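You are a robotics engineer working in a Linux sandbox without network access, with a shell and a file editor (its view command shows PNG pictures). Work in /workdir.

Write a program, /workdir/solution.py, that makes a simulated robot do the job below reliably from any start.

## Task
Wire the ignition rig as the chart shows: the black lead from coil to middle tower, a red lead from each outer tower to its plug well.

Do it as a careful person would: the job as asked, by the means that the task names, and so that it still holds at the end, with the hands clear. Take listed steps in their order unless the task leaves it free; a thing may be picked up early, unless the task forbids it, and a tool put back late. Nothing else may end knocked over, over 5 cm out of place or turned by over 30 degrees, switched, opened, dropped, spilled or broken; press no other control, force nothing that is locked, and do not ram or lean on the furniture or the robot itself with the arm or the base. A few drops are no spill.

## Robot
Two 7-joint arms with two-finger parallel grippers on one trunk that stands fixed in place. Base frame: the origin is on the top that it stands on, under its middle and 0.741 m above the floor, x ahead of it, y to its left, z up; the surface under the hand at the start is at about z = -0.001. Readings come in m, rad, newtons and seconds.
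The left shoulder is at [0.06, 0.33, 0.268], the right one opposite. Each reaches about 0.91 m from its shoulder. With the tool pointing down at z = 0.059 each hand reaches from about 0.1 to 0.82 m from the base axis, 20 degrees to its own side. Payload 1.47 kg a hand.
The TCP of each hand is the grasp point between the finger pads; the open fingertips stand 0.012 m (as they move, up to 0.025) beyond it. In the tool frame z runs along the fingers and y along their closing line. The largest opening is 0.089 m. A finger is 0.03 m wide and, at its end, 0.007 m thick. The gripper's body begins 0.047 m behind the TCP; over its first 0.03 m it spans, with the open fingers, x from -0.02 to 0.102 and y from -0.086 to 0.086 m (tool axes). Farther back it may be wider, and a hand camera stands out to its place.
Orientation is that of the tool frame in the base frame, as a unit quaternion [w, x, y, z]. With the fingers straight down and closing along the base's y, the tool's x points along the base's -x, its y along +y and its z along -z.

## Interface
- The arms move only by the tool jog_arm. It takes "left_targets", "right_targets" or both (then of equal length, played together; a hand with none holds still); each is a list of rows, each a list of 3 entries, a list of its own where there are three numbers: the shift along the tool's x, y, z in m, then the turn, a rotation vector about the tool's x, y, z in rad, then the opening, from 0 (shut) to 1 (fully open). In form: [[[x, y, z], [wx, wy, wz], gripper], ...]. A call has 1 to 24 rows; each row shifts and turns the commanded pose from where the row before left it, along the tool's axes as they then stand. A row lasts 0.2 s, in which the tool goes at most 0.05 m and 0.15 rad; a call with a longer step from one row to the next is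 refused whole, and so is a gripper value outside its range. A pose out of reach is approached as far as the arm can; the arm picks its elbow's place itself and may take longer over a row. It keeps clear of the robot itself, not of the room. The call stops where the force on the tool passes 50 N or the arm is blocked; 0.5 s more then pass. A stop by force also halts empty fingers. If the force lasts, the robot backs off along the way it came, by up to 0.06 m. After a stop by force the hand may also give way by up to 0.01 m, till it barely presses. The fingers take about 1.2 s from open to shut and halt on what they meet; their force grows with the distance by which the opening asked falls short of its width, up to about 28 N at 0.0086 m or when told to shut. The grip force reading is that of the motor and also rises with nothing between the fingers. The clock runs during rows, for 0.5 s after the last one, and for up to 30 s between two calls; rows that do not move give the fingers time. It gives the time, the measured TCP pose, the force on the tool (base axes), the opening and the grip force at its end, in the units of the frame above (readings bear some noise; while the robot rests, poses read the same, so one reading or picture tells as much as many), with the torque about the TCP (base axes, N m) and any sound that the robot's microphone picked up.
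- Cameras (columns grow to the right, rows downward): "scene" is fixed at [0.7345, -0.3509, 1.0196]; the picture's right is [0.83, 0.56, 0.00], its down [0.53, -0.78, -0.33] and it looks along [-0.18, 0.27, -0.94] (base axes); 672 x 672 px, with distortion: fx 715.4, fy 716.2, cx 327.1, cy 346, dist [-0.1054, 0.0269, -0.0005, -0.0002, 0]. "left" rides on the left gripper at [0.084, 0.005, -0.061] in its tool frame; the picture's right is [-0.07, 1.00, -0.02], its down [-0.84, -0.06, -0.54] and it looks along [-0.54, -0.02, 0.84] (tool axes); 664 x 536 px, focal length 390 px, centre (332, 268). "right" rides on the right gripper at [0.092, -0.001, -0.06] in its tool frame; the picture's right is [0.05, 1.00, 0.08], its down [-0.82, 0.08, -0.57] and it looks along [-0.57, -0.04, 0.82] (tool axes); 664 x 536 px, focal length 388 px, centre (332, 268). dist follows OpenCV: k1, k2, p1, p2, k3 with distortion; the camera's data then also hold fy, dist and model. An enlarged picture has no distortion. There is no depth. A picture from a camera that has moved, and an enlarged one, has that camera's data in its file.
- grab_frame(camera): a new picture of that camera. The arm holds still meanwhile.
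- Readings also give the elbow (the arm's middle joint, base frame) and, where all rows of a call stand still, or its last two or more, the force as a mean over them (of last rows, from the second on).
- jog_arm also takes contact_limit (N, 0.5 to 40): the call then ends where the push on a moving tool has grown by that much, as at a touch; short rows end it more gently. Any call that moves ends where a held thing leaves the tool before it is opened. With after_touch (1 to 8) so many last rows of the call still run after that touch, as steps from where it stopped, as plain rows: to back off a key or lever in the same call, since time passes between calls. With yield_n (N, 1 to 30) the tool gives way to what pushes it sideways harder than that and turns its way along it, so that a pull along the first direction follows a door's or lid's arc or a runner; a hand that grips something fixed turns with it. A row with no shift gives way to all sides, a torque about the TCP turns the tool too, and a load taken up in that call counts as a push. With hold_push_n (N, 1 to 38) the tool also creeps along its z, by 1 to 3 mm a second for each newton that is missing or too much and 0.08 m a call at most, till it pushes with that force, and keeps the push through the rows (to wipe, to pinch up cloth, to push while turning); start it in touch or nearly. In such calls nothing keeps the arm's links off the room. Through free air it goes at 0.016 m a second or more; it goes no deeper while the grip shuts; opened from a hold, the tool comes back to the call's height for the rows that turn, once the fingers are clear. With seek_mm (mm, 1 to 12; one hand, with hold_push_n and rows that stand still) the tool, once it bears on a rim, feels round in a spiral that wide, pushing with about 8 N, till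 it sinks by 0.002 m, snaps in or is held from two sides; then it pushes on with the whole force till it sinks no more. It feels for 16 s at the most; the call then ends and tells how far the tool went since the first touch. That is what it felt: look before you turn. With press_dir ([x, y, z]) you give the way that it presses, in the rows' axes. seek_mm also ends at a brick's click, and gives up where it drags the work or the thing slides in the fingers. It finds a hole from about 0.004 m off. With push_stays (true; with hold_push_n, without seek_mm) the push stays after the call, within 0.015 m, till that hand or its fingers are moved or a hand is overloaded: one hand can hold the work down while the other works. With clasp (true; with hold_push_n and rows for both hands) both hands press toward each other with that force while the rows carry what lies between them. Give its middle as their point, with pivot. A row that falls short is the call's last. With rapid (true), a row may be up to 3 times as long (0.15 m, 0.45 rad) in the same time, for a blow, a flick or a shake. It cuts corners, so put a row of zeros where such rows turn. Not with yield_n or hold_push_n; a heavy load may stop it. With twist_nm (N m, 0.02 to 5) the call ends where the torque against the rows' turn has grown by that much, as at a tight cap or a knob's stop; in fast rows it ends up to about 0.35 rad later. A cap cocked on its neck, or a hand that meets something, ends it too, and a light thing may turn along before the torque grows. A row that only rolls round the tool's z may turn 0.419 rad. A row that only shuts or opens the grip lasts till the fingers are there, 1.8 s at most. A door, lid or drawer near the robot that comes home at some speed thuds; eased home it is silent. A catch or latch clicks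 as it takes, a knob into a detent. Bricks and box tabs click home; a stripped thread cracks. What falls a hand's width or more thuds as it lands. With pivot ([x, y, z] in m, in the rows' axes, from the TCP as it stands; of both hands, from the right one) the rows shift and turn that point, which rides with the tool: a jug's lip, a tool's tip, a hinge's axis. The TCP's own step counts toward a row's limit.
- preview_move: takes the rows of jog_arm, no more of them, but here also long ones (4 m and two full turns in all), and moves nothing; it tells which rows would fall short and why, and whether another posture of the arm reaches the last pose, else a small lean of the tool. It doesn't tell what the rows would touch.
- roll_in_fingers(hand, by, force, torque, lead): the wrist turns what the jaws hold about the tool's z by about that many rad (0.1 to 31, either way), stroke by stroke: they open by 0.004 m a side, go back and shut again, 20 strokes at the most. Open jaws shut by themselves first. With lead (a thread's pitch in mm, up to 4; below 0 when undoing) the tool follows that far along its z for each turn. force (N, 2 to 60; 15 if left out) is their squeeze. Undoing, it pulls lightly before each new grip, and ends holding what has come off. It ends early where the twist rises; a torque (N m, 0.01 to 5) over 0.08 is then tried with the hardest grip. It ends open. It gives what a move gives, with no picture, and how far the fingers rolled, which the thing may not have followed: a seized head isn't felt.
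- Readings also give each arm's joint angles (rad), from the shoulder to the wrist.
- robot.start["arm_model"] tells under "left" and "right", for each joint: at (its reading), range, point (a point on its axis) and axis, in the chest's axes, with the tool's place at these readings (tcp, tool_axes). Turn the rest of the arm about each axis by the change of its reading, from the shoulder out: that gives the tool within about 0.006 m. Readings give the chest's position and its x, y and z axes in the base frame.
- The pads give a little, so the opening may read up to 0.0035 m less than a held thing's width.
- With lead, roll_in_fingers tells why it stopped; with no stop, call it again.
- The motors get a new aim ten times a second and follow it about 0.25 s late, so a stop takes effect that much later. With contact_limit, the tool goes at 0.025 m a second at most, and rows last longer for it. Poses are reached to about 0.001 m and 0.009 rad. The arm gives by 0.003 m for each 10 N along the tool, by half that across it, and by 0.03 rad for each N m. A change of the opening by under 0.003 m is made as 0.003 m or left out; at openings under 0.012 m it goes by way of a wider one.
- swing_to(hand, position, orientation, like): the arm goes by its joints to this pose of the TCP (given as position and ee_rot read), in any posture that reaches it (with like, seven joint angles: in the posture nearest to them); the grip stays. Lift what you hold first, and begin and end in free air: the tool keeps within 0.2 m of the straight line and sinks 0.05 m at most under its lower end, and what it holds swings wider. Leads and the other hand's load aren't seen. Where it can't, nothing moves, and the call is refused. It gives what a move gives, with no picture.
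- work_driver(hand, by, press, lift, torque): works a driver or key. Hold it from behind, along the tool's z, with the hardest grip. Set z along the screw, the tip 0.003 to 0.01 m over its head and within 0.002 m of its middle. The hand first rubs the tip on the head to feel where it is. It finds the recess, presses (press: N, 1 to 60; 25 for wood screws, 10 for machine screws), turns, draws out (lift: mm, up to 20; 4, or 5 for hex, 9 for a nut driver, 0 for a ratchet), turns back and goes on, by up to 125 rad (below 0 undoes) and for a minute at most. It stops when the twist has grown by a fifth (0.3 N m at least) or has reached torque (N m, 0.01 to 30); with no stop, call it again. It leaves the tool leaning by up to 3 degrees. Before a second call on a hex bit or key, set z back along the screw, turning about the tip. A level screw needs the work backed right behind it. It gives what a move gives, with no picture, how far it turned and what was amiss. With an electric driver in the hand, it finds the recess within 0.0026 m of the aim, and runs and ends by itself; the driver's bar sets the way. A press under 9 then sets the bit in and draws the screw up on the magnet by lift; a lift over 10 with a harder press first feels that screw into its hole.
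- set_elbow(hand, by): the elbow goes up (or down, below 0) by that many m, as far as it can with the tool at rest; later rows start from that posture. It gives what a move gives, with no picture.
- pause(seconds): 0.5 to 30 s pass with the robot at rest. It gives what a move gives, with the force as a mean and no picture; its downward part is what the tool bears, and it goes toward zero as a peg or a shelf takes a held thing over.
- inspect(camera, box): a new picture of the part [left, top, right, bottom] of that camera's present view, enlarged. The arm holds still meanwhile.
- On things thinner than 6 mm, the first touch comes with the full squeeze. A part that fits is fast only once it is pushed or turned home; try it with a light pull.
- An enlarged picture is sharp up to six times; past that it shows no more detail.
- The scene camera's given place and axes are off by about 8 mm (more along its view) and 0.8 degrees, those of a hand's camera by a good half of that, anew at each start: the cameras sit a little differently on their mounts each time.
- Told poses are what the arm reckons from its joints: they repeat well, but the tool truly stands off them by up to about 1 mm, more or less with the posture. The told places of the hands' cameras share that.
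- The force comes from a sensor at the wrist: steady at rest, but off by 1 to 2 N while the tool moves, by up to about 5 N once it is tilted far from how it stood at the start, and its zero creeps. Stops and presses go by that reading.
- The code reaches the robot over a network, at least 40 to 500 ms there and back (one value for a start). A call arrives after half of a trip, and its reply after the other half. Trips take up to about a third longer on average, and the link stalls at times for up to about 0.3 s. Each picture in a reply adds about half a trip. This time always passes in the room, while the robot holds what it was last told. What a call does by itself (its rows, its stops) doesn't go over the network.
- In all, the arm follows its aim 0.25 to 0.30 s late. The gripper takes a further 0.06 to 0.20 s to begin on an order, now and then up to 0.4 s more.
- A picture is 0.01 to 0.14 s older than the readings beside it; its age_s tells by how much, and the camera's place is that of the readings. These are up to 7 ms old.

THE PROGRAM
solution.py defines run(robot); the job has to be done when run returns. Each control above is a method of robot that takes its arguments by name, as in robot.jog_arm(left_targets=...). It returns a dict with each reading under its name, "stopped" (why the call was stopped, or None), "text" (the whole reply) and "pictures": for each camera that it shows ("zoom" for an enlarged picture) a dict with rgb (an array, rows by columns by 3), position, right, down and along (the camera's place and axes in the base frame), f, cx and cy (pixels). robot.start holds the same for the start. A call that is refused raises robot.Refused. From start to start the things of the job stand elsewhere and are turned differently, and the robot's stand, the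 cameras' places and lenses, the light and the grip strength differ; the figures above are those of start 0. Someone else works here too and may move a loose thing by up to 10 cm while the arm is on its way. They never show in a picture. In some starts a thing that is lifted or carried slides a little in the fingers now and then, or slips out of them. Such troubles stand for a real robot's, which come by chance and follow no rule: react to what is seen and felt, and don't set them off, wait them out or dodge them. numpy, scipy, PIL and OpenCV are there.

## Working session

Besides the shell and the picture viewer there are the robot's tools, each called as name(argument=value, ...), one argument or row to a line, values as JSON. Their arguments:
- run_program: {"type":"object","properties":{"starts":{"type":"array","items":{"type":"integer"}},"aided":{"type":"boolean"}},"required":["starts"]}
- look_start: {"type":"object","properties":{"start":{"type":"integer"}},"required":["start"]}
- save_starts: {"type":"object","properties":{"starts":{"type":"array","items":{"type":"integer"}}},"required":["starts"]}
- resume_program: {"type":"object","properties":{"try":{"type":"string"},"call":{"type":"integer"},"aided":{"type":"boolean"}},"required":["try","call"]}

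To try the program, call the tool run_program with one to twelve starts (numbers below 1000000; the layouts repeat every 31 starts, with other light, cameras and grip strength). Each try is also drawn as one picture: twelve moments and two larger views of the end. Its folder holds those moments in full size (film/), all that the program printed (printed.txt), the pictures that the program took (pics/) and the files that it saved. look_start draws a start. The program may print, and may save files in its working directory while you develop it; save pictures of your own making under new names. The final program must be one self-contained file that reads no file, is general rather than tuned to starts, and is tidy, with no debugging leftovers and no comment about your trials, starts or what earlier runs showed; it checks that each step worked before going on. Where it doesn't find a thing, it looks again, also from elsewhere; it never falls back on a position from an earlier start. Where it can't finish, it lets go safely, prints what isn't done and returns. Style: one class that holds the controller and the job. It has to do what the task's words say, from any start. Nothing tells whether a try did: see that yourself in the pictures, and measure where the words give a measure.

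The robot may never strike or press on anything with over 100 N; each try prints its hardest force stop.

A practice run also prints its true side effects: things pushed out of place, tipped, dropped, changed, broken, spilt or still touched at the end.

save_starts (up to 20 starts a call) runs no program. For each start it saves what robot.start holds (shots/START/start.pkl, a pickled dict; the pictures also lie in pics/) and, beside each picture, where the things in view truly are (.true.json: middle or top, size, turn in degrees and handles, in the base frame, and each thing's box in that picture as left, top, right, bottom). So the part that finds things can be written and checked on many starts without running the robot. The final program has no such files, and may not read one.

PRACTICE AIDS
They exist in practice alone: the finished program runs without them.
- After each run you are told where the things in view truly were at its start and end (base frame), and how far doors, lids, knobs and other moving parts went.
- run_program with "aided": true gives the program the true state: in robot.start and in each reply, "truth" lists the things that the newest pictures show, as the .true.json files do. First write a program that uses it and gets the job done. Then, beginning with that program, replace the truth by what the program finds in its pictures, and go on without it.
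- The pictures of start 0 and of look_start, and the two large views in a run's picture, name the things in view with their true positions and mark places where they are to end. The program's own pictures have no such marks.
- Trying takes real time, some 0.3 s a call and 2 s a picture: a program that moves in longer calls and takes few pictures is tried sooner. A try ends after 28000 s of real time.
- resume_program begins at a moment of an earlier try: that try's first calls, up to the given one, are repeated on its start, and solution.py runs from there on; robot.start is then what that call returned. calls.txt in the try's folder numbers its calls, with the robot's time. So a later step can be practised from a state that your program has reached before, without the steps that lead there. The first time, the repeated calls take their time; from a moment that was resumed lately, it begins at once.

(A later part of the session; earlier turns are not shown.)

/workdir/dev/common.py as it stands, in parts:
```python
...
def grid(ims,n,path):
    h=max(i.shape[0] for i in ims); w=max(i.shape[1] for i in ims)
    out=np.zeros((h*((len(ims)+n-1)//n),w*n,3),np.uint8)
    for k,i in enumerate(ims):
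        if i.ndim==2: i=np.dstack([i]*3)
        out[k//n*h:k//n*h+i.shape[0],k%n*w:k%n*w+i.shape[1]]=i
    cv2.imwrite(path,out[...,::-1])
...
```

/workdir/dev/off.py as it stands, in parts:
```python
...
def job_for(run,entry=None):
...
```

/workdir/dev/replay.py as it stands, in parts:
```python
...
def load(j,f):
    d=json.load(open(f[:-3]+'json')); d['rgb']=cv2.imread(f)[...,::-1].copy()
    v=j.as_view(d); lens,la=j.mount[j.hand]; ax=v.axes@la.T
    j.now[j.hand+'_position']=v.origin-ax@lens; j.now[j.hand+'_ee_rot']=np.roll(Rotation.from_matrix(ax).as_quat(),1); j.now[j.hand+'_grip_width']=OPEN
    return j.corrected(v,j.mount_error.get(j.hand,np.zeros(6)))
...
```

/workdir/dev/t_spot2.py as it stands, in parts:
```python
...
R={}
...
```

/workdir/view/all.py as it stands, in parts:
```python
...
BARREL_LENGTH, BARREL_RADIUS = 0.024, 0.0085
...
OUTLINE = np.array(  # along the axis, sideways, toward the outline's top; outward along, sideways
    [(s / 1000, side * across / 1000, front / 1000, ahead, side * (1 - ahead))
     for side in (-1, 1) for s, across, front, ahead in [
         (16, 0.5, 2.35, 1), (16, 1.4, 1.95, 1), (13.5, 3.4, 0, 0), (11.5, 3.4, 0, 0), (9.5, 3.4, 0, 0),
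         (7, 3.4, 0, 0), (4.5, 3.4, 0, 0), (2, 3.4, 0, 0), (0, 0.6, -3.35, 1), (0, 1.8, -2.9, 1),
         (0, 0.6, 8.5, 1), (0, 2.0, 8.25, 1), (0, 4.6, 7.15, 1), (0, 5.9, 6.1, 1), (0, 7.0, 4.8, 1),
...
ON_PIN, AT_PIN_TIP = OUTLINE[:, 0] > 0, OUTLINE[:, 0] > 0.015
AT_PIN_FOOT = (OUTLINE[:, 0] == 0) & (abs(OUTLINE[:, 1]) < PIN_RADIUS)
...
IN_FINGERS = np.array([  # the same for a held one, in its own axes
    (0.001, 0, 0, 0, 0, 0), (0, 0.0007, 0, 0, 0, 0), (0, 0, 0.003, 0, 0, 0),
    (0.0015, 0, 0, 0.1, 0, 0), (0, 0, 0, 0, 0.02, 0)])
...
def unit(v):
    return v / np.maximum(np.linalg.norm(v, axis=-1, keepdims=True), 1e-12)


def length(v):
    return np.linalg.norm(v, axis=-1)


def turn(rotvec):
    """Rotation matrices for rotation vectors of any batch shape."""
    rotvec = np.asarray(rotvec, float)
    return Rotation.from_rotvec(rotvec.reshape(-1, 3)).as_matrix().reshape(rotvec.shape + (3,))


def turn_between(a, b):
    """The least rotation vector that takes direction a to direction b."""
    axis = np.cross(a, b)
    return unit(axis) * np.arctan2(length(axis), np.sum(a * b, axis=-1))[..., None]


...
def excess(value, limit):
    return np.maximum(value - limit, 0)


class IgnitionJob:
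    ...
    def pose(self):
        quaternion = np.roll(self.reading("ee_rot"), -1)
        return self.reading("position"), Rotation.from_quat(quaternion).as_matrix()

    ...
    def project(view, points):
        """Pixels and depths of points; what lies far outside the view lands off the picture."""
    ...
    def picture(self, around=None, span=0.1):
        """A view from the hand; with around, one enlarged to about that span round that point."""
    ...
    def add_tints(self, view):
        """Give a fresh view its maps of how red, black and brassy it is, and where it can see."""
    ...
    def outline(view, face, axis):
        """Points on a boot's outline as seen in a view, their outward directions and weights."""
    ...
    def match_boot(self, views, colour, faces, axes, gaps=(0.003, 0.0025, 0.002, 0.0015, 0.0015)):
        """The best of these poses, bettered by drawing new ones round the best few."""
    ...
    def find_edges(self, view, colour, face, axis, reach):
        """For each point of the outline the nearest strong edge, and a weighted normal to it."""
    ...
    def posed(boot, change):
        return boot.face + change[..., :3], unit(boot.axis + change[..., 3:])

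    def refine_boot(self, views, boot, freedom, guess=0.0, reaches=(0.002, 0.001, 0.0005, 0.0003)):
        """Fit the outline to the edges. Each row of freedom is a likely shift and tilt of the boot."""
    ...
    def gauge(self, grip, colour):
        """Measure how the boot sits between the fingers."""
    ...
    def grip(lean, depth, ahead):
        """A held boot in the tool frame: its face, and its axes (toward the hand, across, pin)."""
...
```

```bash
cd /workdir/dev; cat > gtest.py <<'E'
from off import *
from multiprocessing import Pool
C=pickle.load(open('/workdir/view/gset.pkl','rb'))
j=job_for('053_start346')
def prep(c):
    j.hand=c['hand']; j.grey[j.hand]=c['grey']; p,R=c['pose']
    j.now[j.hand+'_position']=p; j.now[j.hand+'_ee_rot']=np.roll(Rotation.from_matrix(R).as_quat(),1); j.now[j.hand+'_grip_width']=c['width']
    j.picture=lambda *a: Record(**vars(c['view']))
def one(a):
    i,shift=a; c=C[i]; prep(c); p,R=c['pose']; j.random=np.random.default_rng(i)
    g=j.gauge(Record(face=c['grip'].face-c['grip'].axes@shift,axes=c['grip'].axes),c['colour'])
    e=(g.face-.012*g.axes[:,2]-R.T@(c['centre']-p))@c['grip'].axes*1e3
    tl=np.degrees(np.arccos(-(R@g.axes)[2,2])); tip=(g.face+.016*g.axes[:,2])@c['grip'].axes*1e3
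    return [*e,tl,g.body,g.pin,*tip]
if __name__=='__main__':
    I=[i for i,c in enumerate(C) if c['k']==1]
    odd=[i for i in I if abs(C[i]['off']).max()>.003 or C[i]['tilt']>6]
    norm=[i for i in I if i not in odd][::int(sys.argv[1])]
    with Pool(2) as P:
        E=np.array(P.map(one,[(i,np.zeros(3)) for i in odd]))
        for i,e in zip(odd,E): print(C[i]['run'],C[i]['call'],C[i]['colour'][0],(C[i]['off']*1e3).round(0),C[i]['tilt'],'| err',e[:3].round(1),'t%.0f %.2f/%.2f'%(*e[3:6],))
        N=np.array(P.map(one,[(i,np.zeros(3)) for i in norm])); black=np.array([C[i]['colour']=='black' for i in norm]); T=np.array([C[i]['tilt'] for i in norm])
        for m,n in((black,'black'),(~black,'red')):
            print(n,m.sum(),'mean',N[m,:3].mean(0),'abs x pct',np.percentile(abs(N[m,0]),[50,90,98,100]),'tilt',np.percentile(abs(N[m,3]-T[m]),[50,90,98,100]))
        r=np.random.default_rng(1); a=r.uniform(0,7,len(norm)); s=np.c_[np.cos(a),0*a,np.sin(a)]*r.uniform(.003,.011,(len(norm),1))
        M=np.array(P.map(one,list(zip(norm,s))))
        for m,n in((black,'black'),(~black,'red')):
            print('slid',n,'abs x pct',np.percentile(abs(M[m,0]),[50,90,98,100]),'tip change',np.percentile(abs(M[m,6]-N[m,6]),[50,90,98,100]),'tilt',np.percentile(abs(M[m,3]-T[m]),[50,90,98,100]))
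E
time OMP_NUM_THREADS=1 python gtest.py 2
```

```text
016_start13 349 r [-8. -1. -1.] 36 | err [ 8.6 -0.1 -5.2] t3 0.43/0.53
016_start17 152 r [-4.  0.  1.] 8 | err [ 2.7 -0.6 -0.4] t8 0.86/0.83
016_start7 419 r [ 1.  0. -0.] 27 | err [ 0.1 -0.4 -0.1] t8 0.59/0.58
016_start7 529 r [ 0.  0. -4.] 6 | err [-0.6 -0.1 -0.5] t4 0.73/0.83
018_start11 49 b [-3. -0. -1.] 1 | err [2.5 0.2 1.3] t1 0.78/0.84
021_start63 136 r [ -2.  -0. -10.] 1 | err [ 1.3 -0.2 -0.1] t1 0.79/0.84
021_start68 305 r [-6. -0.  0.] 3 | err [ 5.3 -0.5  0.7] t4 0.69/0.84
021_start70 53 b [-2.  1.  1.] 25 | err [ 2.9 -0.8 -0.9] t5 0.43/0.39
028_start100 386 r [0. 0. 4.] 2 | err [-0.2 -0.2 -0.4] t2 0.89/0.83
028_start205 213 r [ 3. -0. -0.] 1 | err [-2.5  0.3 -0.2] t1 0.89/0.84
028_start205 295 r [ 4. -0. -1.] 0 | err [-3.5  0.2  0.6] t0 0.87/0.84
028_start205 376 r [ 3. -0. -1.] 0 | err [-2.8  0.3 -0.3] t0 0.89/0.84
028_start228 322 r [-6. -1.  2.] 2 | err [ 5.3  0.3 -0.9] t1 0.85/0.82
028_start237 372 r [-1. -0.  5.] 4 | err [ 0.6  0.4 -0.7] t4 0.87/0.84
052_start302 501 r [ 3.  0. -0.] 1 | err [-1.7 -0.2  0.4] t1 0.89/0.82
052_start326 148 b [-6.  1.  0.] 11 | err [5.4 0.  0.9] t8 0.58/0.75
052_start326 358 r [-0.  0.  5.] 1 | err [-0.5  0.1 -1.2] t1 0.86/0.78
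052_start326 538 r [1. 1. 9.] 9 | err [-1.  -0.8 -0.8] t7 0.89/0.80
052_start330 216 r [-3. -0.  8.] 3 | err [1.6 0.3 1.1] t4 0.89/0.80
052_start333 566 r [-2.  0.  4.] 3 | err [1.  0.1 0.5] t2 0.86/0.83
053_start346 106 b [10. -0.  3.] 2 | err [-9.2 -0.3 -2.9] t0 0.65/0.83
053_start349 200 r [-4.  0.  1.] 0 | err [2.7 0.1 0.3] t0 0.86/0.77
black 63 mean [ 0.209  0.041 -0.126] abs x pct [0.551 1.305 1.56  2.181] tilt [0.34  0.651 0.886 1.264]
red 214 mean [ 0.065  0.016 -0.034] abs x pct [0.426 1.121 1.739 2.3  ] tilt [0.367 0.825 1.823 2.638]
slid black abs x pct [ 2.943  8.019  9.902 10.644] tip change [ 2.721  7.66  11.055 12.743] tilt [0.805 3.072 4.588 6.573]
slid red abs x pct [ 3.866  8.196 10.665 11.882] tip change [ 3.32   7.18  10.149 13.375] tilt [0.662 2.237 3.968 8.252]
real	0m17.329s
user	0m32.062s
sys	0m0.506s
```

```bash
cd /workdir/dev; cat > gview.py <<'E'
from gtest import *
ims=[]
for key in sys.argv[1:]:
    run,call=key.split(':'); i,c=next((i,c) for i,c in enumerate(C) if c['run']==run and c['call']==int(call))
    prep(c); p,R=c['pose']; g=j.gauge(c['grip'],c['colour']); v=c['view']
    im=(255*(v.rgb/255)**.6).astype(np.uint8); im=cv2.resize(im,None,fx=2,fy=2,interpolation=cv2.INTER_CUBIC)
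    ax=R@g.axes[:,2]
    for face,col in((p+R@g.face,(0,255,0)),):
        for q in j.project(v,j.outline(v,face,ax)[0])[0]: cv2.circle(im,tuple(np.round((q+.5)*2-.5).astype(int)),2,col,-1)
    u=int(2*j.project(v,p+R@g.face)[0][0]); ims.append(im[:,u-210:u+210])
common.grid(ims,len(ims),'/workdir/view/m.png')
E
OMP_NUM_THREADS=1 python gview.py 028_start228:322 028_start205:295 053_start346:106
```

```text
(no output)
```

View /workdir/view/m.png

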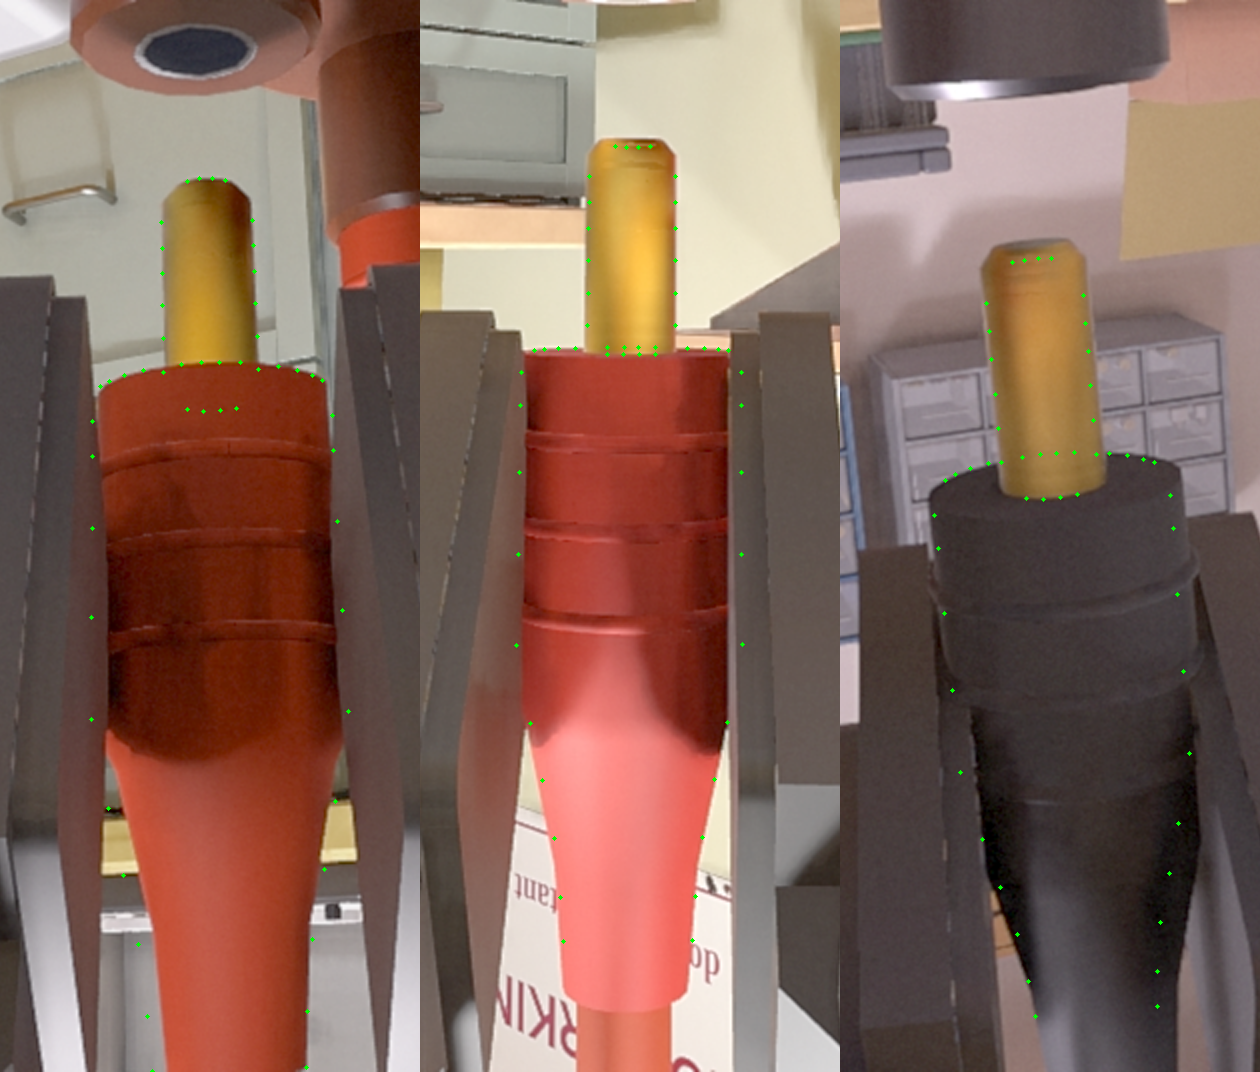

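```bash
cd /workdir/dev; cat > gexp.py <<'E'
"""residuals of each outline point at the true pose (depth fixed to truth), in mm outward"""
from gtest import *
def res(i):
    c=C[i]; prep(c); p,R=c['pose']; g=c['grip']; j.random=np.random.default_rng(i)
    held=R@g.axes; face=p+R@(g.face+g.axes@c['off'])
    v=j.add_tints(j.picture()); v.tints[...,3]=1
    F=np.array([(0,.0007,0,0,0,0),(0,0,.002,0,0,0),(0,0,0,0,.02,0)]); F=np.hstack([F[:,:3]@held.T,F[:,3:]@held.T])
    b=j.refine_boot([v],Record(colour=c['colour'],face=face,axis=held[:,2]),F,0.,(.001,.0007,.0005))
    e,n,w=j.find_edges(v,b.colour,b.face,b.axis,.0006); px,d=j.project(v,j.outline(v,b.face,b.axis)[0])
    return ((e-px)*unit(n)).sum(1)*d/v.focal[0]*1e3,w,unit(v.origin-b.face)@b.axis*np.ones(len(w)),d
if __name__=='__main__':
    I=[i for i,c in enumerate(C) if c['k']==1 and abs(c['off']).max()<.003 and c['tilt']<2]
    with Pool(2) as P: X=np.array(P.map(res,I))
    black=np.array([C[i]['colour']=='black' for i in I]); n=len(OUTLINE)//2
    r=(X[:,0,:n]+X[:,0,n:])/2; w=np.minimum(X[:,1,:n],X[:,1,n:]); f=X[:,2,0]
    print(len(I),np.percentile(f,[0,10,50,90,100]),np.percentile(X[:,3,8],[0,50,100]))
    for k in range(n):
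        s='%5.1f %4.1f %5.2f |'%tuple(abs(OUTLINE[k,:3])*np.sign(OUTLINE[k,:3]*[1,-1,1])*1e3)
        for m in(~black&(f<-.15),~black&(abs(f)<=.15),~black&(f>.15),black):
            m=m&(w[:,k]>.05); s+=' n%3d %5.2f +-%4.2f |'%(m.sum(),np.median(r[m,k]),(np.percentile(r[m,k],84)-np.percentile(r[m,k],16))/2) if m.any() else ' '*19+'|'
        print(s)
E
OMP_NUM_THREADS=1 python gexp.py
```

```text
458 [-0.375 -0.267  0.172  0.519  0.65 ] [0.094 0.115 0.147]
 16.0  0.5  2.35 | n 91  0.11 +-0.10 | n103  0.16 +-0.18 | n136  0.01 +-0.08 | n114  0.01 +-0.09 |
 16.0  1.4  1.95 | n 91  0.11 +-0.10 | n105  0.13 +-0.16 | n135  0.01 +-0.08 | n114  0.01 +-0.08 |
 13.5  3.4  0.00 | n 92  0.06 +-0.07 | n106  0.05 +-0.06 | n141  0.07 +-0.05 | n118  0.05 +-0.05 |
 11.5  3.4  0.00 | n 92  0.06 +-0.08 | n105  0.05 +-0.05 | n140  0.08 +-0.05 | n118  0.06 +-0.06 |
  9.5  3.4  0.00 | n 92  0.06 +-0.09 | n107  0.05 +-0.05 | n141  0.07 +-0.05 | n118  0.05 +-0.06 |
  7.0  3.4  0.00 | n 92  0.06 +-0.09 | n106  0.06 +-0.05 | n141  0.06 +-0.05 | n118  0.03 +-0.07 |
  4.5  3.4  0.00 | n 92  0.06 +-0.08 | n106  0.06 +-0.06 | n141  0.05 +-0.05 | n118  0.05 +-0.06 |
  2.0  3.4  0.00 | n 19  0.07 +-0.07 | n106  0.06 +-0.05 | n141  0.07 +-0.09 | n113  0.09 +-0.09 |
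  0.0  0.6 -3.35 |                   | n 73 -0.00 +-0.05 | n137 -0.03 +-0.06 | n111 -0.04 +-0.06 |
  0.0  1.8 -2.90 |                   | n 73 -0.00 +-0.07 | n139 -0.03 +-0.06 | n112 -0.02 +-0.05 |
  0.0  0.6  8.50 | n 90 -0.03 +-0.03 | n 33 -0.03 +-0.04 |                   | n  6  0.00 +-0.03 |
  0.0  2.0  8.25 | n 90 -0.01 +-0.03 | n 34 -0.03 +-0.02 |                   | n  6  0.02 +-0.03 |
  0.0  4.6  7.15 | n 92 -0.00 +-0.03 | n105  0.01 +-0.04 | n140  0.03 +-0.04 | n118  0.03 +-0.04 |
  0.0  5.9  6.10 | n 92 -0.00 +-0.03 | n106  0.00 +-0.03 | n140  0.02 +-0.03 | n115  0.02 +-0.04 |
  0.0  7.0  4.80 | n 92  0.02 +-0.03 | n106  0.01 +-0.03 | n138  0.01 +-0.03 | n116  0.01 +-0.03 |
  0.0  7.7  3.60 | n 91  0.01 +-0.05 | n107 -0.01 +-0.03 | n139 -0.01 +-0.03 | n117 -0.01 +-0.03 |
 -1.5  8.5  0.00 | n 92 -0.10 +-0.13 | n107 -0.04 +-0.11 | n141 -0.03 +-0.05 | n117 -0.05 +-0.06 |
 -4.0  8.5  0.00 | n 90 -0.18 +-0.13 | n106 -0.06 +-0.12 | n141 -0.01 +-0.04 | n117 -0.03 +-0.06 |
 -9.0  8.5  0.00 | n 90 -0.38 +-0.18 | n106 -0.33 +-0.17 | n141 -0.29 +-0.16 | n114 -0.22 +-0.17 |
-15.0  8.5  0.00 | n 89 -0.40 +-0.09 | n106 -0.38 +-0.24 | n139 -0.27 +-0.18 | n115 -0.31 +-0.18 |
-21.5  8.5  0.00 | n 88 -0.40 +-0.11 | n107 -0.39 +-0.23 | n140 -0.28 +-0.19 | n117 -0.37 +-0.14 |
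-27.0  7.3  0.00 | n 89 -0.10 +-0.08 | n105 -0.09 +-0.09 | n141  0.05 +-0.22 | n118  0.14 +-0.29 |
-31.0  6.4  0.00 | n 89 -0.07 +-0.08 | n104 -0.06 +-0.08 | n139  0.01 +-0.10 | n116  0.03 +-0.13 |
-35.0  5.5  0.00 | n 85 -0.06 +-0.08 | n101 -0.04 +-0.08 | n139  0.04 +-0.10 | n114  0.09 +-0.14 |
-39.0  5.0  0.00 | n 74 -0.05 +-0.06 | n 95 -0.04 +-0.05 | n134 -0.02 +-0.06 | n112 -0.01 +-0.10 |
-42.0  4.7  0.00 | n 46 -0.05 +-0.06 | n 78 -0.04 +-0.05 | n129 -0.03 +-0.07 | n108 -0.03 +-0.10 |
```

```bash
cd /workdir/dev; cat > gvar.py <<'E'
import gtest
from gtest import *
import itertools
PAR=dict(sx=.003,tip=.5,pinr=3.45,cut=(-.029,-.003),persign=1,tilt=.1,robust=0,n=1500,lw=70,reaches=(0.0007, 0.0004, 0.0003),sz=.003,link=.0015,stages=((0.0015, 1.0), (0.0006, 0.4), (0.0003, 0.2)))
O0=OUTLINE.copy()
def outline(view, face, axis):
    O=O0.copy(); m=(O[:,0]>0)&(O[:,0]<.015); O[m,1]*=PAR['pinr']/3.4
    toward = unit(view.origin - face)
    side = unit(np.cross(axis, toward))
    facing = np.sum(axis * toward, axis=-1, keepdims=True)
    frame = np.stack([axis, side, np.cross(side, axis)], axis=-2)
    sg=-np.sign(facing*length(view.origin-face)[...,None]-O[:,0]*PAR['persign'])
    loc=O[:,:3]*np.stack([np.ones_like(sg),np.ones_like(sg),sg],-1)
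    broadside = np.sqrt(excess(1, facing ** 2))
    covered = ON_PIN & (O[:, 0] * broadside < -facing * BARREL_RADIUS)
    covered |= AT_PIN_FOOT & (O[:, 2] * facing > 0)
    covered |= (O[:,0]>PAR['cut'][0])&(O[:,0]<PAR['cut'][1])
    weight = ~covered * np.clip(2.5 * broadside - 0.7, 0.05, 1)
    return face[..., None, :] + loc @ frame, O[:, 3:5] @ frame[..., :2, :], weight
j.outline=outline
fe=j.find_edges
def find_edges(*a):
    e,n,w=fe(*a); return e,n,w*np.where(AT_PIN_TIP,PAR['tip']/.2,1)
j.find_edges=find_edges
def gauge(grip,colour,self=j):
    F=IN_FINGERS.copy(); F[0,0]=PAR['sx']; F[3,3]=PAR['tilt']; F[3,0]=PAR['link']; F[2,2]=PAR['sz']
    place, axes = self.pose()
    held = axes @ grip.axes
    meant = Record(colour=colour, face=place + axes @ grip.face, axis=held[:, 2])
    view = self.add_tints(self.picture(meant.face - 0.008 * meant.axis, 0.075))
    view.tints[..., 3] = 1
    freedom = np.hstack([F[:, :3] @ held.T, F[:, 3:] @ held.T])
    guess = np.zeros(len(freedom))
    for gap, spread in PAR['stages']:
        drawn = self.random.normal(guess, spread, (PAR['n'], len(guess)))
        likeness = self.likeness([view], colour, *self.posed(meant, drawn @ freedom), gap)
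        guess = drawn[(PAR['lw'] * likeness.sum(0) - length(drawn) ** 2).argmax()]
    boot = self.refine_boot([view], meant, freedom, guess, PAR['reaches'])
    tilted = turn(turn_between(meant.axis, boot.axis)) @ held
    return Record(face=axes.T @ (boot.face - place), axes=axes.T @ tilted, body=boot.body, pin=boot.pin)
j.gauge=gauge
I=[i for i,c in enumerate(C) if c['k']==1]
odd=[i for i in I if abs(C[i]['off']).max()>.003 or C[i]['tilt']>6]
norm=[i for i in I if i not in odd][::2]
r=np.random.default_rng(1); a=r.uniform(0,7,len(norm)); s=np.c_[np.cos(a),0*a,np.sin(a)]*r.uniform(.003,.011,(len(norm),1))
np.set_printoptions(precision=1)
base=dict(PAR)
for arg in sys.argv[1:]:
    PAR.update(base); PAR.update(eval('dict(%s)'%arg))
    with Pool(2) as P:
        E=np.array(P.map(one,[(i,np.zeros(3)) for i in odd]))
        N=np.array(P.map(one,[(i,np.zeros(3)) for i in norm])); M=np.array(P.map(one,list(zip(norm,s))))
    black=np.array([C[i]['colour']=='black' for i in norm]); T=np.array([C[i]['tilt'] for i in norm]); q=[50,90,98,100]
    print(arg,'| odd',E[:,0].round().astype(int).tolist(),[int(e[3]) for i,e in zip(odd,E) if C[i]['tilt']>10])
    for m,n in((black,' b'),(~black,' r')):
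        print(n,'%.2f'%N[m,0].mean(),np.percentile(abs(N[m,0]),q),'tilt',np.percentile(abs(N[m,3]-T[m]),q),'slid',np.percentile(abs(M[m,0]),q),'tilt',np.percentile(abs(M[m,3]-T[m]),q),'min %.2f %.2f'%(*N[m,4:6].min(0),))
E
OMP_NUM_THREADS=1 python gvar.py "" "persign=0" "tip=.2" "pinr=3.4" "sx=.004,sz=.004" "cut=(-.025,-.005)" "cut=(-.029,-.001)" "reaches=(.001,.0007,.0004,.0003)"
```

```text
 | odd [7, 1, 4, 0, 1, 0, -1, 6, 0, 0, 0, 0, 2, 1, -1, 1, 0, 1, -1, 1, -6, 0] [0, 4, 3, 10]
 b 0.22 [0.6 1.4 1.9 2.4] tilt [0.4 0.7 1.1 2.3] slid [0.7 2.9 5.9 7.1] tilt [0.4 1.  2.2 2.8] min 0.49 0.67
 r -0.05 [0.4 1.  2.  2.4] tilt [0.4 0.7 1.1 1.9] slid [ 0.6  2.8  6.4 12.2] tilt [0.4 1.2 2.7 5.2] min 0.09 0.00
persign=0 | odd [8, 2, 4, 0, 1, 0, -1, 6, 0, 0, 0, 0, 2, 1, -1, 1, 0, 1, -1, 1, -6, 1] [2, 4, 3, 10]
 b 0.23 [0.6 1.4 1.9 2.4] tilt [0.4 0.7 1.1 2.3] slid [0.7 2.9 5.9 7.1] tilt [0.4 1.  2.2 2.8] min 0.49 0.68
 r 0.02 [0.5 1.3 2.  2.4] tilt [0.4 0.8 1.1 1.6] slid [ 0.7  2.9  6.3 12.5] tilt [0.4 1.3 2.6 5.2] min 0.09 0.00
tip=.2 | odd [8, 1, 4, 0, 1, 0, -1, 6, 0, 0, -1, -1, 2, 1, -1, 1, -1, 1, -1, 1, -5, 0] [0, 6, 4, 10]
 b 0.17 [0.5 1.3 1.8 2.5] tilt [0.3 0.7 0.9 1.1] slid [0.7 3.7 6.  6.4] tilt [0.4 1.5 2.2 2.2] min 0.49 0.68
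 r -0.06 [0.4 1.3 2.1 3. ] tilt [0.4 0.8 1.4 1.7] slid [ 0.8  4.1  7.5 12.2] tilt [0.4 1.  2.5 4.4] min 0.10 0.00
pinr=3.4 | odd [7, 1, 3, 0, 1, 0, -1, 7, 0, 0, 0, 0, 3, 1, -1, 1, 0, 1, 0, 1, -6, 0] [0, 5, 3, 10]
 b 0.37 [0.6 1.5 2.2 2.9] tilt [0.4 0.7 1.1 1.7] slid [0.7 3.1 6.  7.8] tilt [0.4 1.  2.5 3.3] min 0.49 0.67
 r 0.12 [0.4 1.2 2.  3.5] tilt [0.4 0.8 1.3 1.9] slid [ 0.6  3.7  7.  12. ] tilt [0.4 1.2 2.6 5.4] min 0.09 0.00
sx=.004,sz=.004 | odd [7, 1, 5, 0, 1, 0, -1, 7, 0, 0, 0, 0, 0, 1, -1, 1, 0, -1, -1, 1, 0, 0] [1, 2, 0, 10]
 b 0.23 [0.5 1.4 2.  2.5] tilt [0.4 0.7 0.9 1.1] slid [0.6 2.  3.1 3.7] tilt [0.4 0.8 1.2 2.3] min 0.49 0.67
 r -0.04 [0.4 1.3 2.1 3. ] tilt [0.4 0.8 1.2 1.9] slid [ 0.5  1.4  4.  11.1] tilt [0.4 0.8 1.7 4.3] min 0.14 0.00
cut=(-.025,-.005) | odd [8, 1, 1, 0, 1, 0, -1, 5, 0, 0, -1, -1, 0, 1, -1, 1, -1, 1, -1, 1, -6, 0] [4, 26, 8, 10]
 b 0.17 [0.5 1.4 1.7 2.3] tilt [0.4 0.6 1.1 2.4] slid [0.6 2.2 4.  6.5] tilt [0.4 0.8 1.9 2. ] min 0.41 0.67
 r -0.12 [0.4 1.1 1.9 2.3] tilt [0.3 0.7 1.2 2.3] slid [ 0.6  2.3  4.7 12.3] tilt [0.4 1.  2.6 5.3] min 0.11 0.00
cut=(-.029,-.001) | odd [9, 1, 1, 0, 1, 0, -1, 5, 1, 0, 0, 0, 2, 1, -1, 1, 0, 1, -1, 1, -6, 0] [1, 26, 4, 10]
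 b 0.28 [0.6 1.5 2.4 3.7] tilt [0.4 0.8 1.1 2.2] slid [0.7 3.4 5.6 8.9] tilt [0.4 1.4 2.4 3.1] min 0.48 0.67
 r 0.02 [0.4 1.2 2.2 2.9] tilt [0.3 0.7 1.1 1.9] slid [ 0.7  3.2  7.7 11.3] tilt [0.4 1.3 2.9 5.2] min 0.10 0.00
reaches=(.001,.0007,.0004,.0003) | odd [6, 1, 3, 0, 1, 0, -1, 7, 0, 0, -1, 0, 2, 1, -1, 1, 0, 0, -1, 1, -6, 0] [3, 4, 4, 10]
 b 0.24 [0.5 1.4 1.9 2.4] tilt [0.3 0.7 0.9 1.1] slid [0.7 3.  5.9 8.9] tilt [0.4 1.1 2.3 3.1] min 0.49 0.67
 r -0.08 [0.4 1.1 2.  2.4] tilt [0.4 0.7 1.3 1.9] slid [ 0.6  2.7  6.2 12.3] tilt [0.4 1.1 2.4 7.4] min 0.08 0.00
```

```bash
cd /workdir/dev; python - <<'E'
s=open('gvar.py').read()
s=s.replace("    for gap, spread in PAR['stages']:","""    if PAR.get('gaps'):
        b=self.match_boot([view],colour,*self.posed(meant,self.random.normal(size=(PAR['n'],5))*self.random.uniform(*PAR['mix'],(PAR['n'],1))@freedom),PAR['gaps'])
        guess=np.linalg.lstsq(freedom.T,np.r_[b.face-meant.face,b.axis/(b.axis@meant.axis)-meant.axis],rcond=None)[0]
        if PAR.get('recentre'):
            boot = self.refine_boot([view], b, freedom, 0., PAR['reaches'])
            tilted = turn(turn_between(meant.axis, boot.axis)) @ held
            return Record(face=axes.T @ (boot.face - place), axes=axes.T @ tilted, body=boot.body, pin=boot.pin)
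    for gap, spread in PAR['stages']*(not PAR.get('gaps')):""")
s=s.replace("PAR=dict(sx=.003","PAR=dict(mix=(1,1),sx=.004").replace("sz=.003","sz=.004").replace("cut=(-.029,-.003)","cut=(-.025,-.005)")
open('gvar.py','w').write(s)
E
G="gaps=(.002,.0015,.001,.0006,.0004,.0003)"
time OMP_NUM_THREADS=1 python gvar.py "" "tilt=.2,link=.003" "tilt=.2,link=.003,n=4000" "tilt=.2,link=.003,n=4000,stages=((.002,1.2),(.0012,.5),(.0006,.25),(.0003,.12))" "tilt=.2,link=.003,n=4000,$G" "tilt=.2,link=.003,n=4000,mix=(0,2),$G" "tilt=.2,link=.003,n=4000,mix=(0,2),recentre=1,$G"
```

```text
 | odd [6, 1, 4, 0, 1, 0, -1, 6, 0, 0, 0, -1, 0, 1, -1, 1, -1, -1, -1, 1, 0, 0] [1, 4, 5, 10]
 b 0.16 [0.5 1.5 1.8 2.3] tilt [0.4 0.7 1.1 2.4] slid [0.6 1.5 2.8 3. ] tilt [0.4 0.7 1.2 2.3] min 0.41 0.67
 r -0.11 [0.4 1.1 1.9 2.5] tilt [0.3 0.7 1.1 1.9] slid [ 0.5  1.4  2.7 12.1] tilt [0.4 0.8 1.5 4.2] min 0.09 0.00
tilt=.2,link=.003 | odd [4, 1, 1, 0, 1, 0, -1, 2, 0, 0, 0, -1, 0, 1, -1, 1, -1, 0, -1, 1, 0, 0] [3, 26, 24, 10]
 b 0.16 [0.5 1.4 1.7 2.3] tilt [0.4 0.6 1.1 1.8] slid [0.6 1.6 4.9 6.3] tilt [ 0.4  0.8  5.  12.5] min 0.41 0.67
 r -0.11 [0.4 1.1 1.9 3.9] tilt [0.4 0.8 1.4 7.4] slid [ 0.5  1.5  4.  11.4] tilt [0.4 0.9 2.7 7. ] min 0.09 0.00
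tilt=.2,link=.003,n=4000 | odd [6, 1, 1, 0, 1, 0, -1, 5, 0, 0, 0, -1, 0, 1, -1, 1, -1, 0, -1, 1, 0, 0] [1, 26, 13, 10]
 b 0.16 [0.5 1.4 1.7 2.3] tilt [0.4 0.7 1.5 1.9] slid [0.5 1.5 2.7 3.1] tilt [ 0.4  0.7  1.2 15.7] min 0.41 0.67
 r -0.12 [0.4 1.1 1.8 2.2] tilt [0.3 0.7 1.5 3.3] slid [ 0.5  1.4  3.6 12.1] tilt [0.4 0.8 1.6 4.5] min 0.10 0.00
tilt=.2,link=.003,n=4000,stages=((.002,1.2),(.0012,.5),(.0006,.25),(.0003,.12)) | odd [6, 1, 1, 0, 1, 0, -1, 2, 0, 0, 0, -1, 0, 1, -1, 1, -1, 0, -1, 1, 0, 0] [2, 26, 19, 10]
 b 0.16 [0.5 1.4 1.7 2.2] tilt [0.4 0.6 1.2 1.8] slid [0.6 1.6 3.  6.3] tilt [0.4 0.6 1.  5.9] min 0.41 0.67
 r -0.11 [0.4 1.1 2.  4.1] tilt [0.3 0.7 1.6 5.5] slid [ 0.5  1.5  4.1 11.9] tilt [0.4 0.8 2.  5.3] min 0.10 0.00
tilt=.2,link=.003,n=4000,gaps=(.002,.0015,.001,.0006,.0004,.0003) | odd [10, 1, 1, 0, 1, 0, -1, 1, 0, 0, 0, -1, 0, 1, -1, 1, -1, 0, -1, 1, 0, 0] [7, 26, 23, 10]
 b 0.18 [0.5 1.4 1.7 2.3] tilt [0.4 0.6 0.9 1.2] slid [0.6 2.  5.7 6.3] tilt [ 0.4  0.8  5.1 10.6] min 0.41 0.67
 r -0.07 [0.4 1.3 2.5 4.1] tilt [ 0.4  0.9  8.5 15.4] slid [ 0.5  1.9  3.9 11.6] tilt [ 0.4  1.3  6.5 11.1] min 0.11 0.00
tilt=.2,link=.003,n=4000,mix=(0,2),gaps=(.002,.0015,.001,.0006,.0004,.0003) | odd [13, 1, 1, 0, 1, 0, 4, 2, 0, 0, 0, -1, 0, 1, -1, 1, -1, 0, -1, 1, 0, 0] [23, 26, 19, 10]
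 b 0.17 [0.5 1.4 1.7 2.1] tilt [0.4 0.6 1.1 3.1] slid [0.6 1.6 4.2 4.5] tilt [0.4 0.8 5.1 6.4] min 0.41 0.62
 r -0.09 [0.5 1.3 2.2 4.1] tilt [ 0.4  1.1  7.1 21.6] slid [ 0.5  1.7  4.  12.3] tilt [ 0.4  0.9  7.  13.2] min -0.01 0.00
tilt=.2,link=.003,n=4000,mix=(0,2),recentre=1,gaps=(.002,.0015,.001,.0006,.0004,.0003) | odd [2, 1, 1, -1, 1, -1, 0, 3, 0, 0, -1, -1, 0, 1, -1, 1, -1, 0, -1, 1, 0, -1] [35, 26, 22, 10]
 b 0.11 [0.5 1.7 3.1 3.9] tilt [ 0.4  1.2  7.6 15.1] slid [0.5 1.7 4.  5.8] tilt [ 0.4  0.7  8.2 10.7] min 0.41 0.62
 r -0.14 [ 0.5  1.9  4.4 20.3] tilt [ 0.4  2.4 10.  31.2] slid [ 0.5  2.1  8.1 14.3] tilt [ 0.4  1.3  8.6 15.8] min 0.30 0.00
real	3m21.417s
user	5m44.691s
sys	0m45.325s
```

```bash
cd /workdir/dev; time OMP_NUM_THREADS=1 python gvar.py "tilt=.15,link=.002,n=4000,persign=0" "tilt=.15,link=.002,n=4000,persign=0,tip=.2"  "tilt=.15,link=.002,n=4000,persign=0,tip=.35" "tilt=.15,link=.002,n=4000,persign=0,tip=.35,sx=.005,sz=.005" "tilt=.15,link=.002,n=4000,persign=0,tip=.35,reaches=(.0007,.0007,.0004,.0003)" "tilt=.15,link=.002,n=4000,persign=0,tip=.35,cut=(-.025,-.003)"
```

```text
tilt=.15,link=.002,n=4000,persign=0 | odd [4, 1, 1, 0, 1, 0, -1, 4, 0, 0, 0, 0, 0, 1, -1, 1, 0, 0, -1, 1, 0, 0] [3, 26, 9, 10]
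 b 0.17 [0.5 1.4 1.7 2.3] tilt [0.4 0.6 1.1 1.9] slid [0.5 1.5 2.8 3. ] tilt [0.4 0.6 0.9 1.3] min 0.41 0.68
 r -0.06 [0.4 1.3 1.9 2.2] tilt [0.3 0.8 1.5 2.7] slid [ 0.5  1.7  2.9 12.1] tilt [0.4 0.8 1.4 5. ] min 0.10 0.00
tilt=.15,link=.002,n=4000,persign=0,tip=.2 | odd [8, 1, 1, 0, 1, 0, -1, 5, 0, 0, -1, -1, 0, 0, -1, 1, -1, 0, -1, 1, 0, -1] [3, 26, 9, 10]
 b 0.09 [0.5 1.3 1.7 2.2] tilt [0.3 0.7 1.  1.9] slid [0.6 1.6 2.5 3.7] tilt [0.3 0.7 0.9 1.2] min 0.41 0.69
 r -0.17 [0.5 1.3 2.  2.3] tilt [0.4 0.8 1.6 2.5] slid [ 0.5  1.7  3.3 12.1] tilt [0.4 0.9 1.8 5. ] min 0.10 0.00
tilt=.15,link=.002,n=4000,persign=0,tip=.35 | odd [4, 1, 1, 0, 1, 0, -1, 4, 0, 0, 0, -1, 0, 1, -1, 1, -1, 0, -1, 1, 0, -1] [3, 26, 10, 10]
 b 0.15 [0.5 1.3 1.7 2.3] tilt [0.4 0.7 1.1 1.9] slid [0.5 1.5 2.4 3.7] tilt [0.4 0.6 0.9 1.3] min 0.41 0.69
 r -0.14 [0.5 1.3 1.7 2.2] tilt [0.4 0.8 1.3 2.5] slid [ 0.5  1.6  2.6 12.1] tilt [0.4 0.8 1.6 5. ] min 0.10 0.00
tilt=.15,link=.002,n=4000,persign=0,tip=.35,sx=.005,sz=.005 | odd [13, 1, 1, 0, 1, 0, -1, 6, 0, 0, 0, -1, 0, 1, -1, 1, 0, 0, -1, 1, 0, -1] [2, 26, 8, 10]
 b 0.13 [0.5 1.3 1.7 2.2] tilt [0.4 0.6 1.1 1.8] slid [0.5 1.4 2.  2.3] tilt [0.4 0.6 1.1 1.9] min 0.41 0.69
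 r -0.11 [0.5 1.3 2.  2.4] tilt [0.3 0.8 1.6 3.2] slid [ 0.5  1.4  2.3 12.1] tilt [0.3 0.8 1.7 3.1] min 0.10 0.00
tilt=.15,link=.002,n=4000,persign=0,tip=.35,reaches=(.0007,.0007,.0004,.0003) | odd [5, 1, 1, 0, 1, 0, -1, 4, 0, 0, -1, -1, 0, 1, -1, 1, -1, -1, -1, 1, 0, -1] [2, 26, 9, 10]
 b 0.14 [0.5 1.3 1.7 2.3] tilt [0.4 0.7 1.1 1.8] slid [0.5 1.4 2.3 3.7] tilt [0.4 0.7 0.9 1.3] min 0.41 0.69
 r -0.19 [0.5 1.3 1.9 2.2] tilt [0.3 0.8 1.2 2.5] slid [ 0.5  1.5  2.7 12.4] tilt [0.4 0.8 1.6 5. ] min 0.09 0.00
tilt=.15,link=.002,n=4000,persign=0,tip=.35,cut=(-.025,-.003) | odd [5, 1, 1, 0, 1, 0, -1, 6, 0, 1, 0, -1, 0, 1, -1, 1, 0, 0, -1, 1, -1, -1] [2, 26, 8, 10]
 b 0.21 [0.5 1.4 1.8 2.5] tilt [0.4 0.7 1.1 1.9] slid [0.6 1.8 2.7 3.7] tilt [0.4 0.7 1.  1.3] min 0.40 0.69
 r -0.09 [0.5 1.3 1.9 2.3] tilt [0.4 0.8 1.2 2.5] slid [ 0.6  1.6  3.1 11.5] tilt [0.4 0.9 2.2 5. ] min 0.11 0.00
real	3m46.521s
user	6m17.140s
sys	1m3.572s
```

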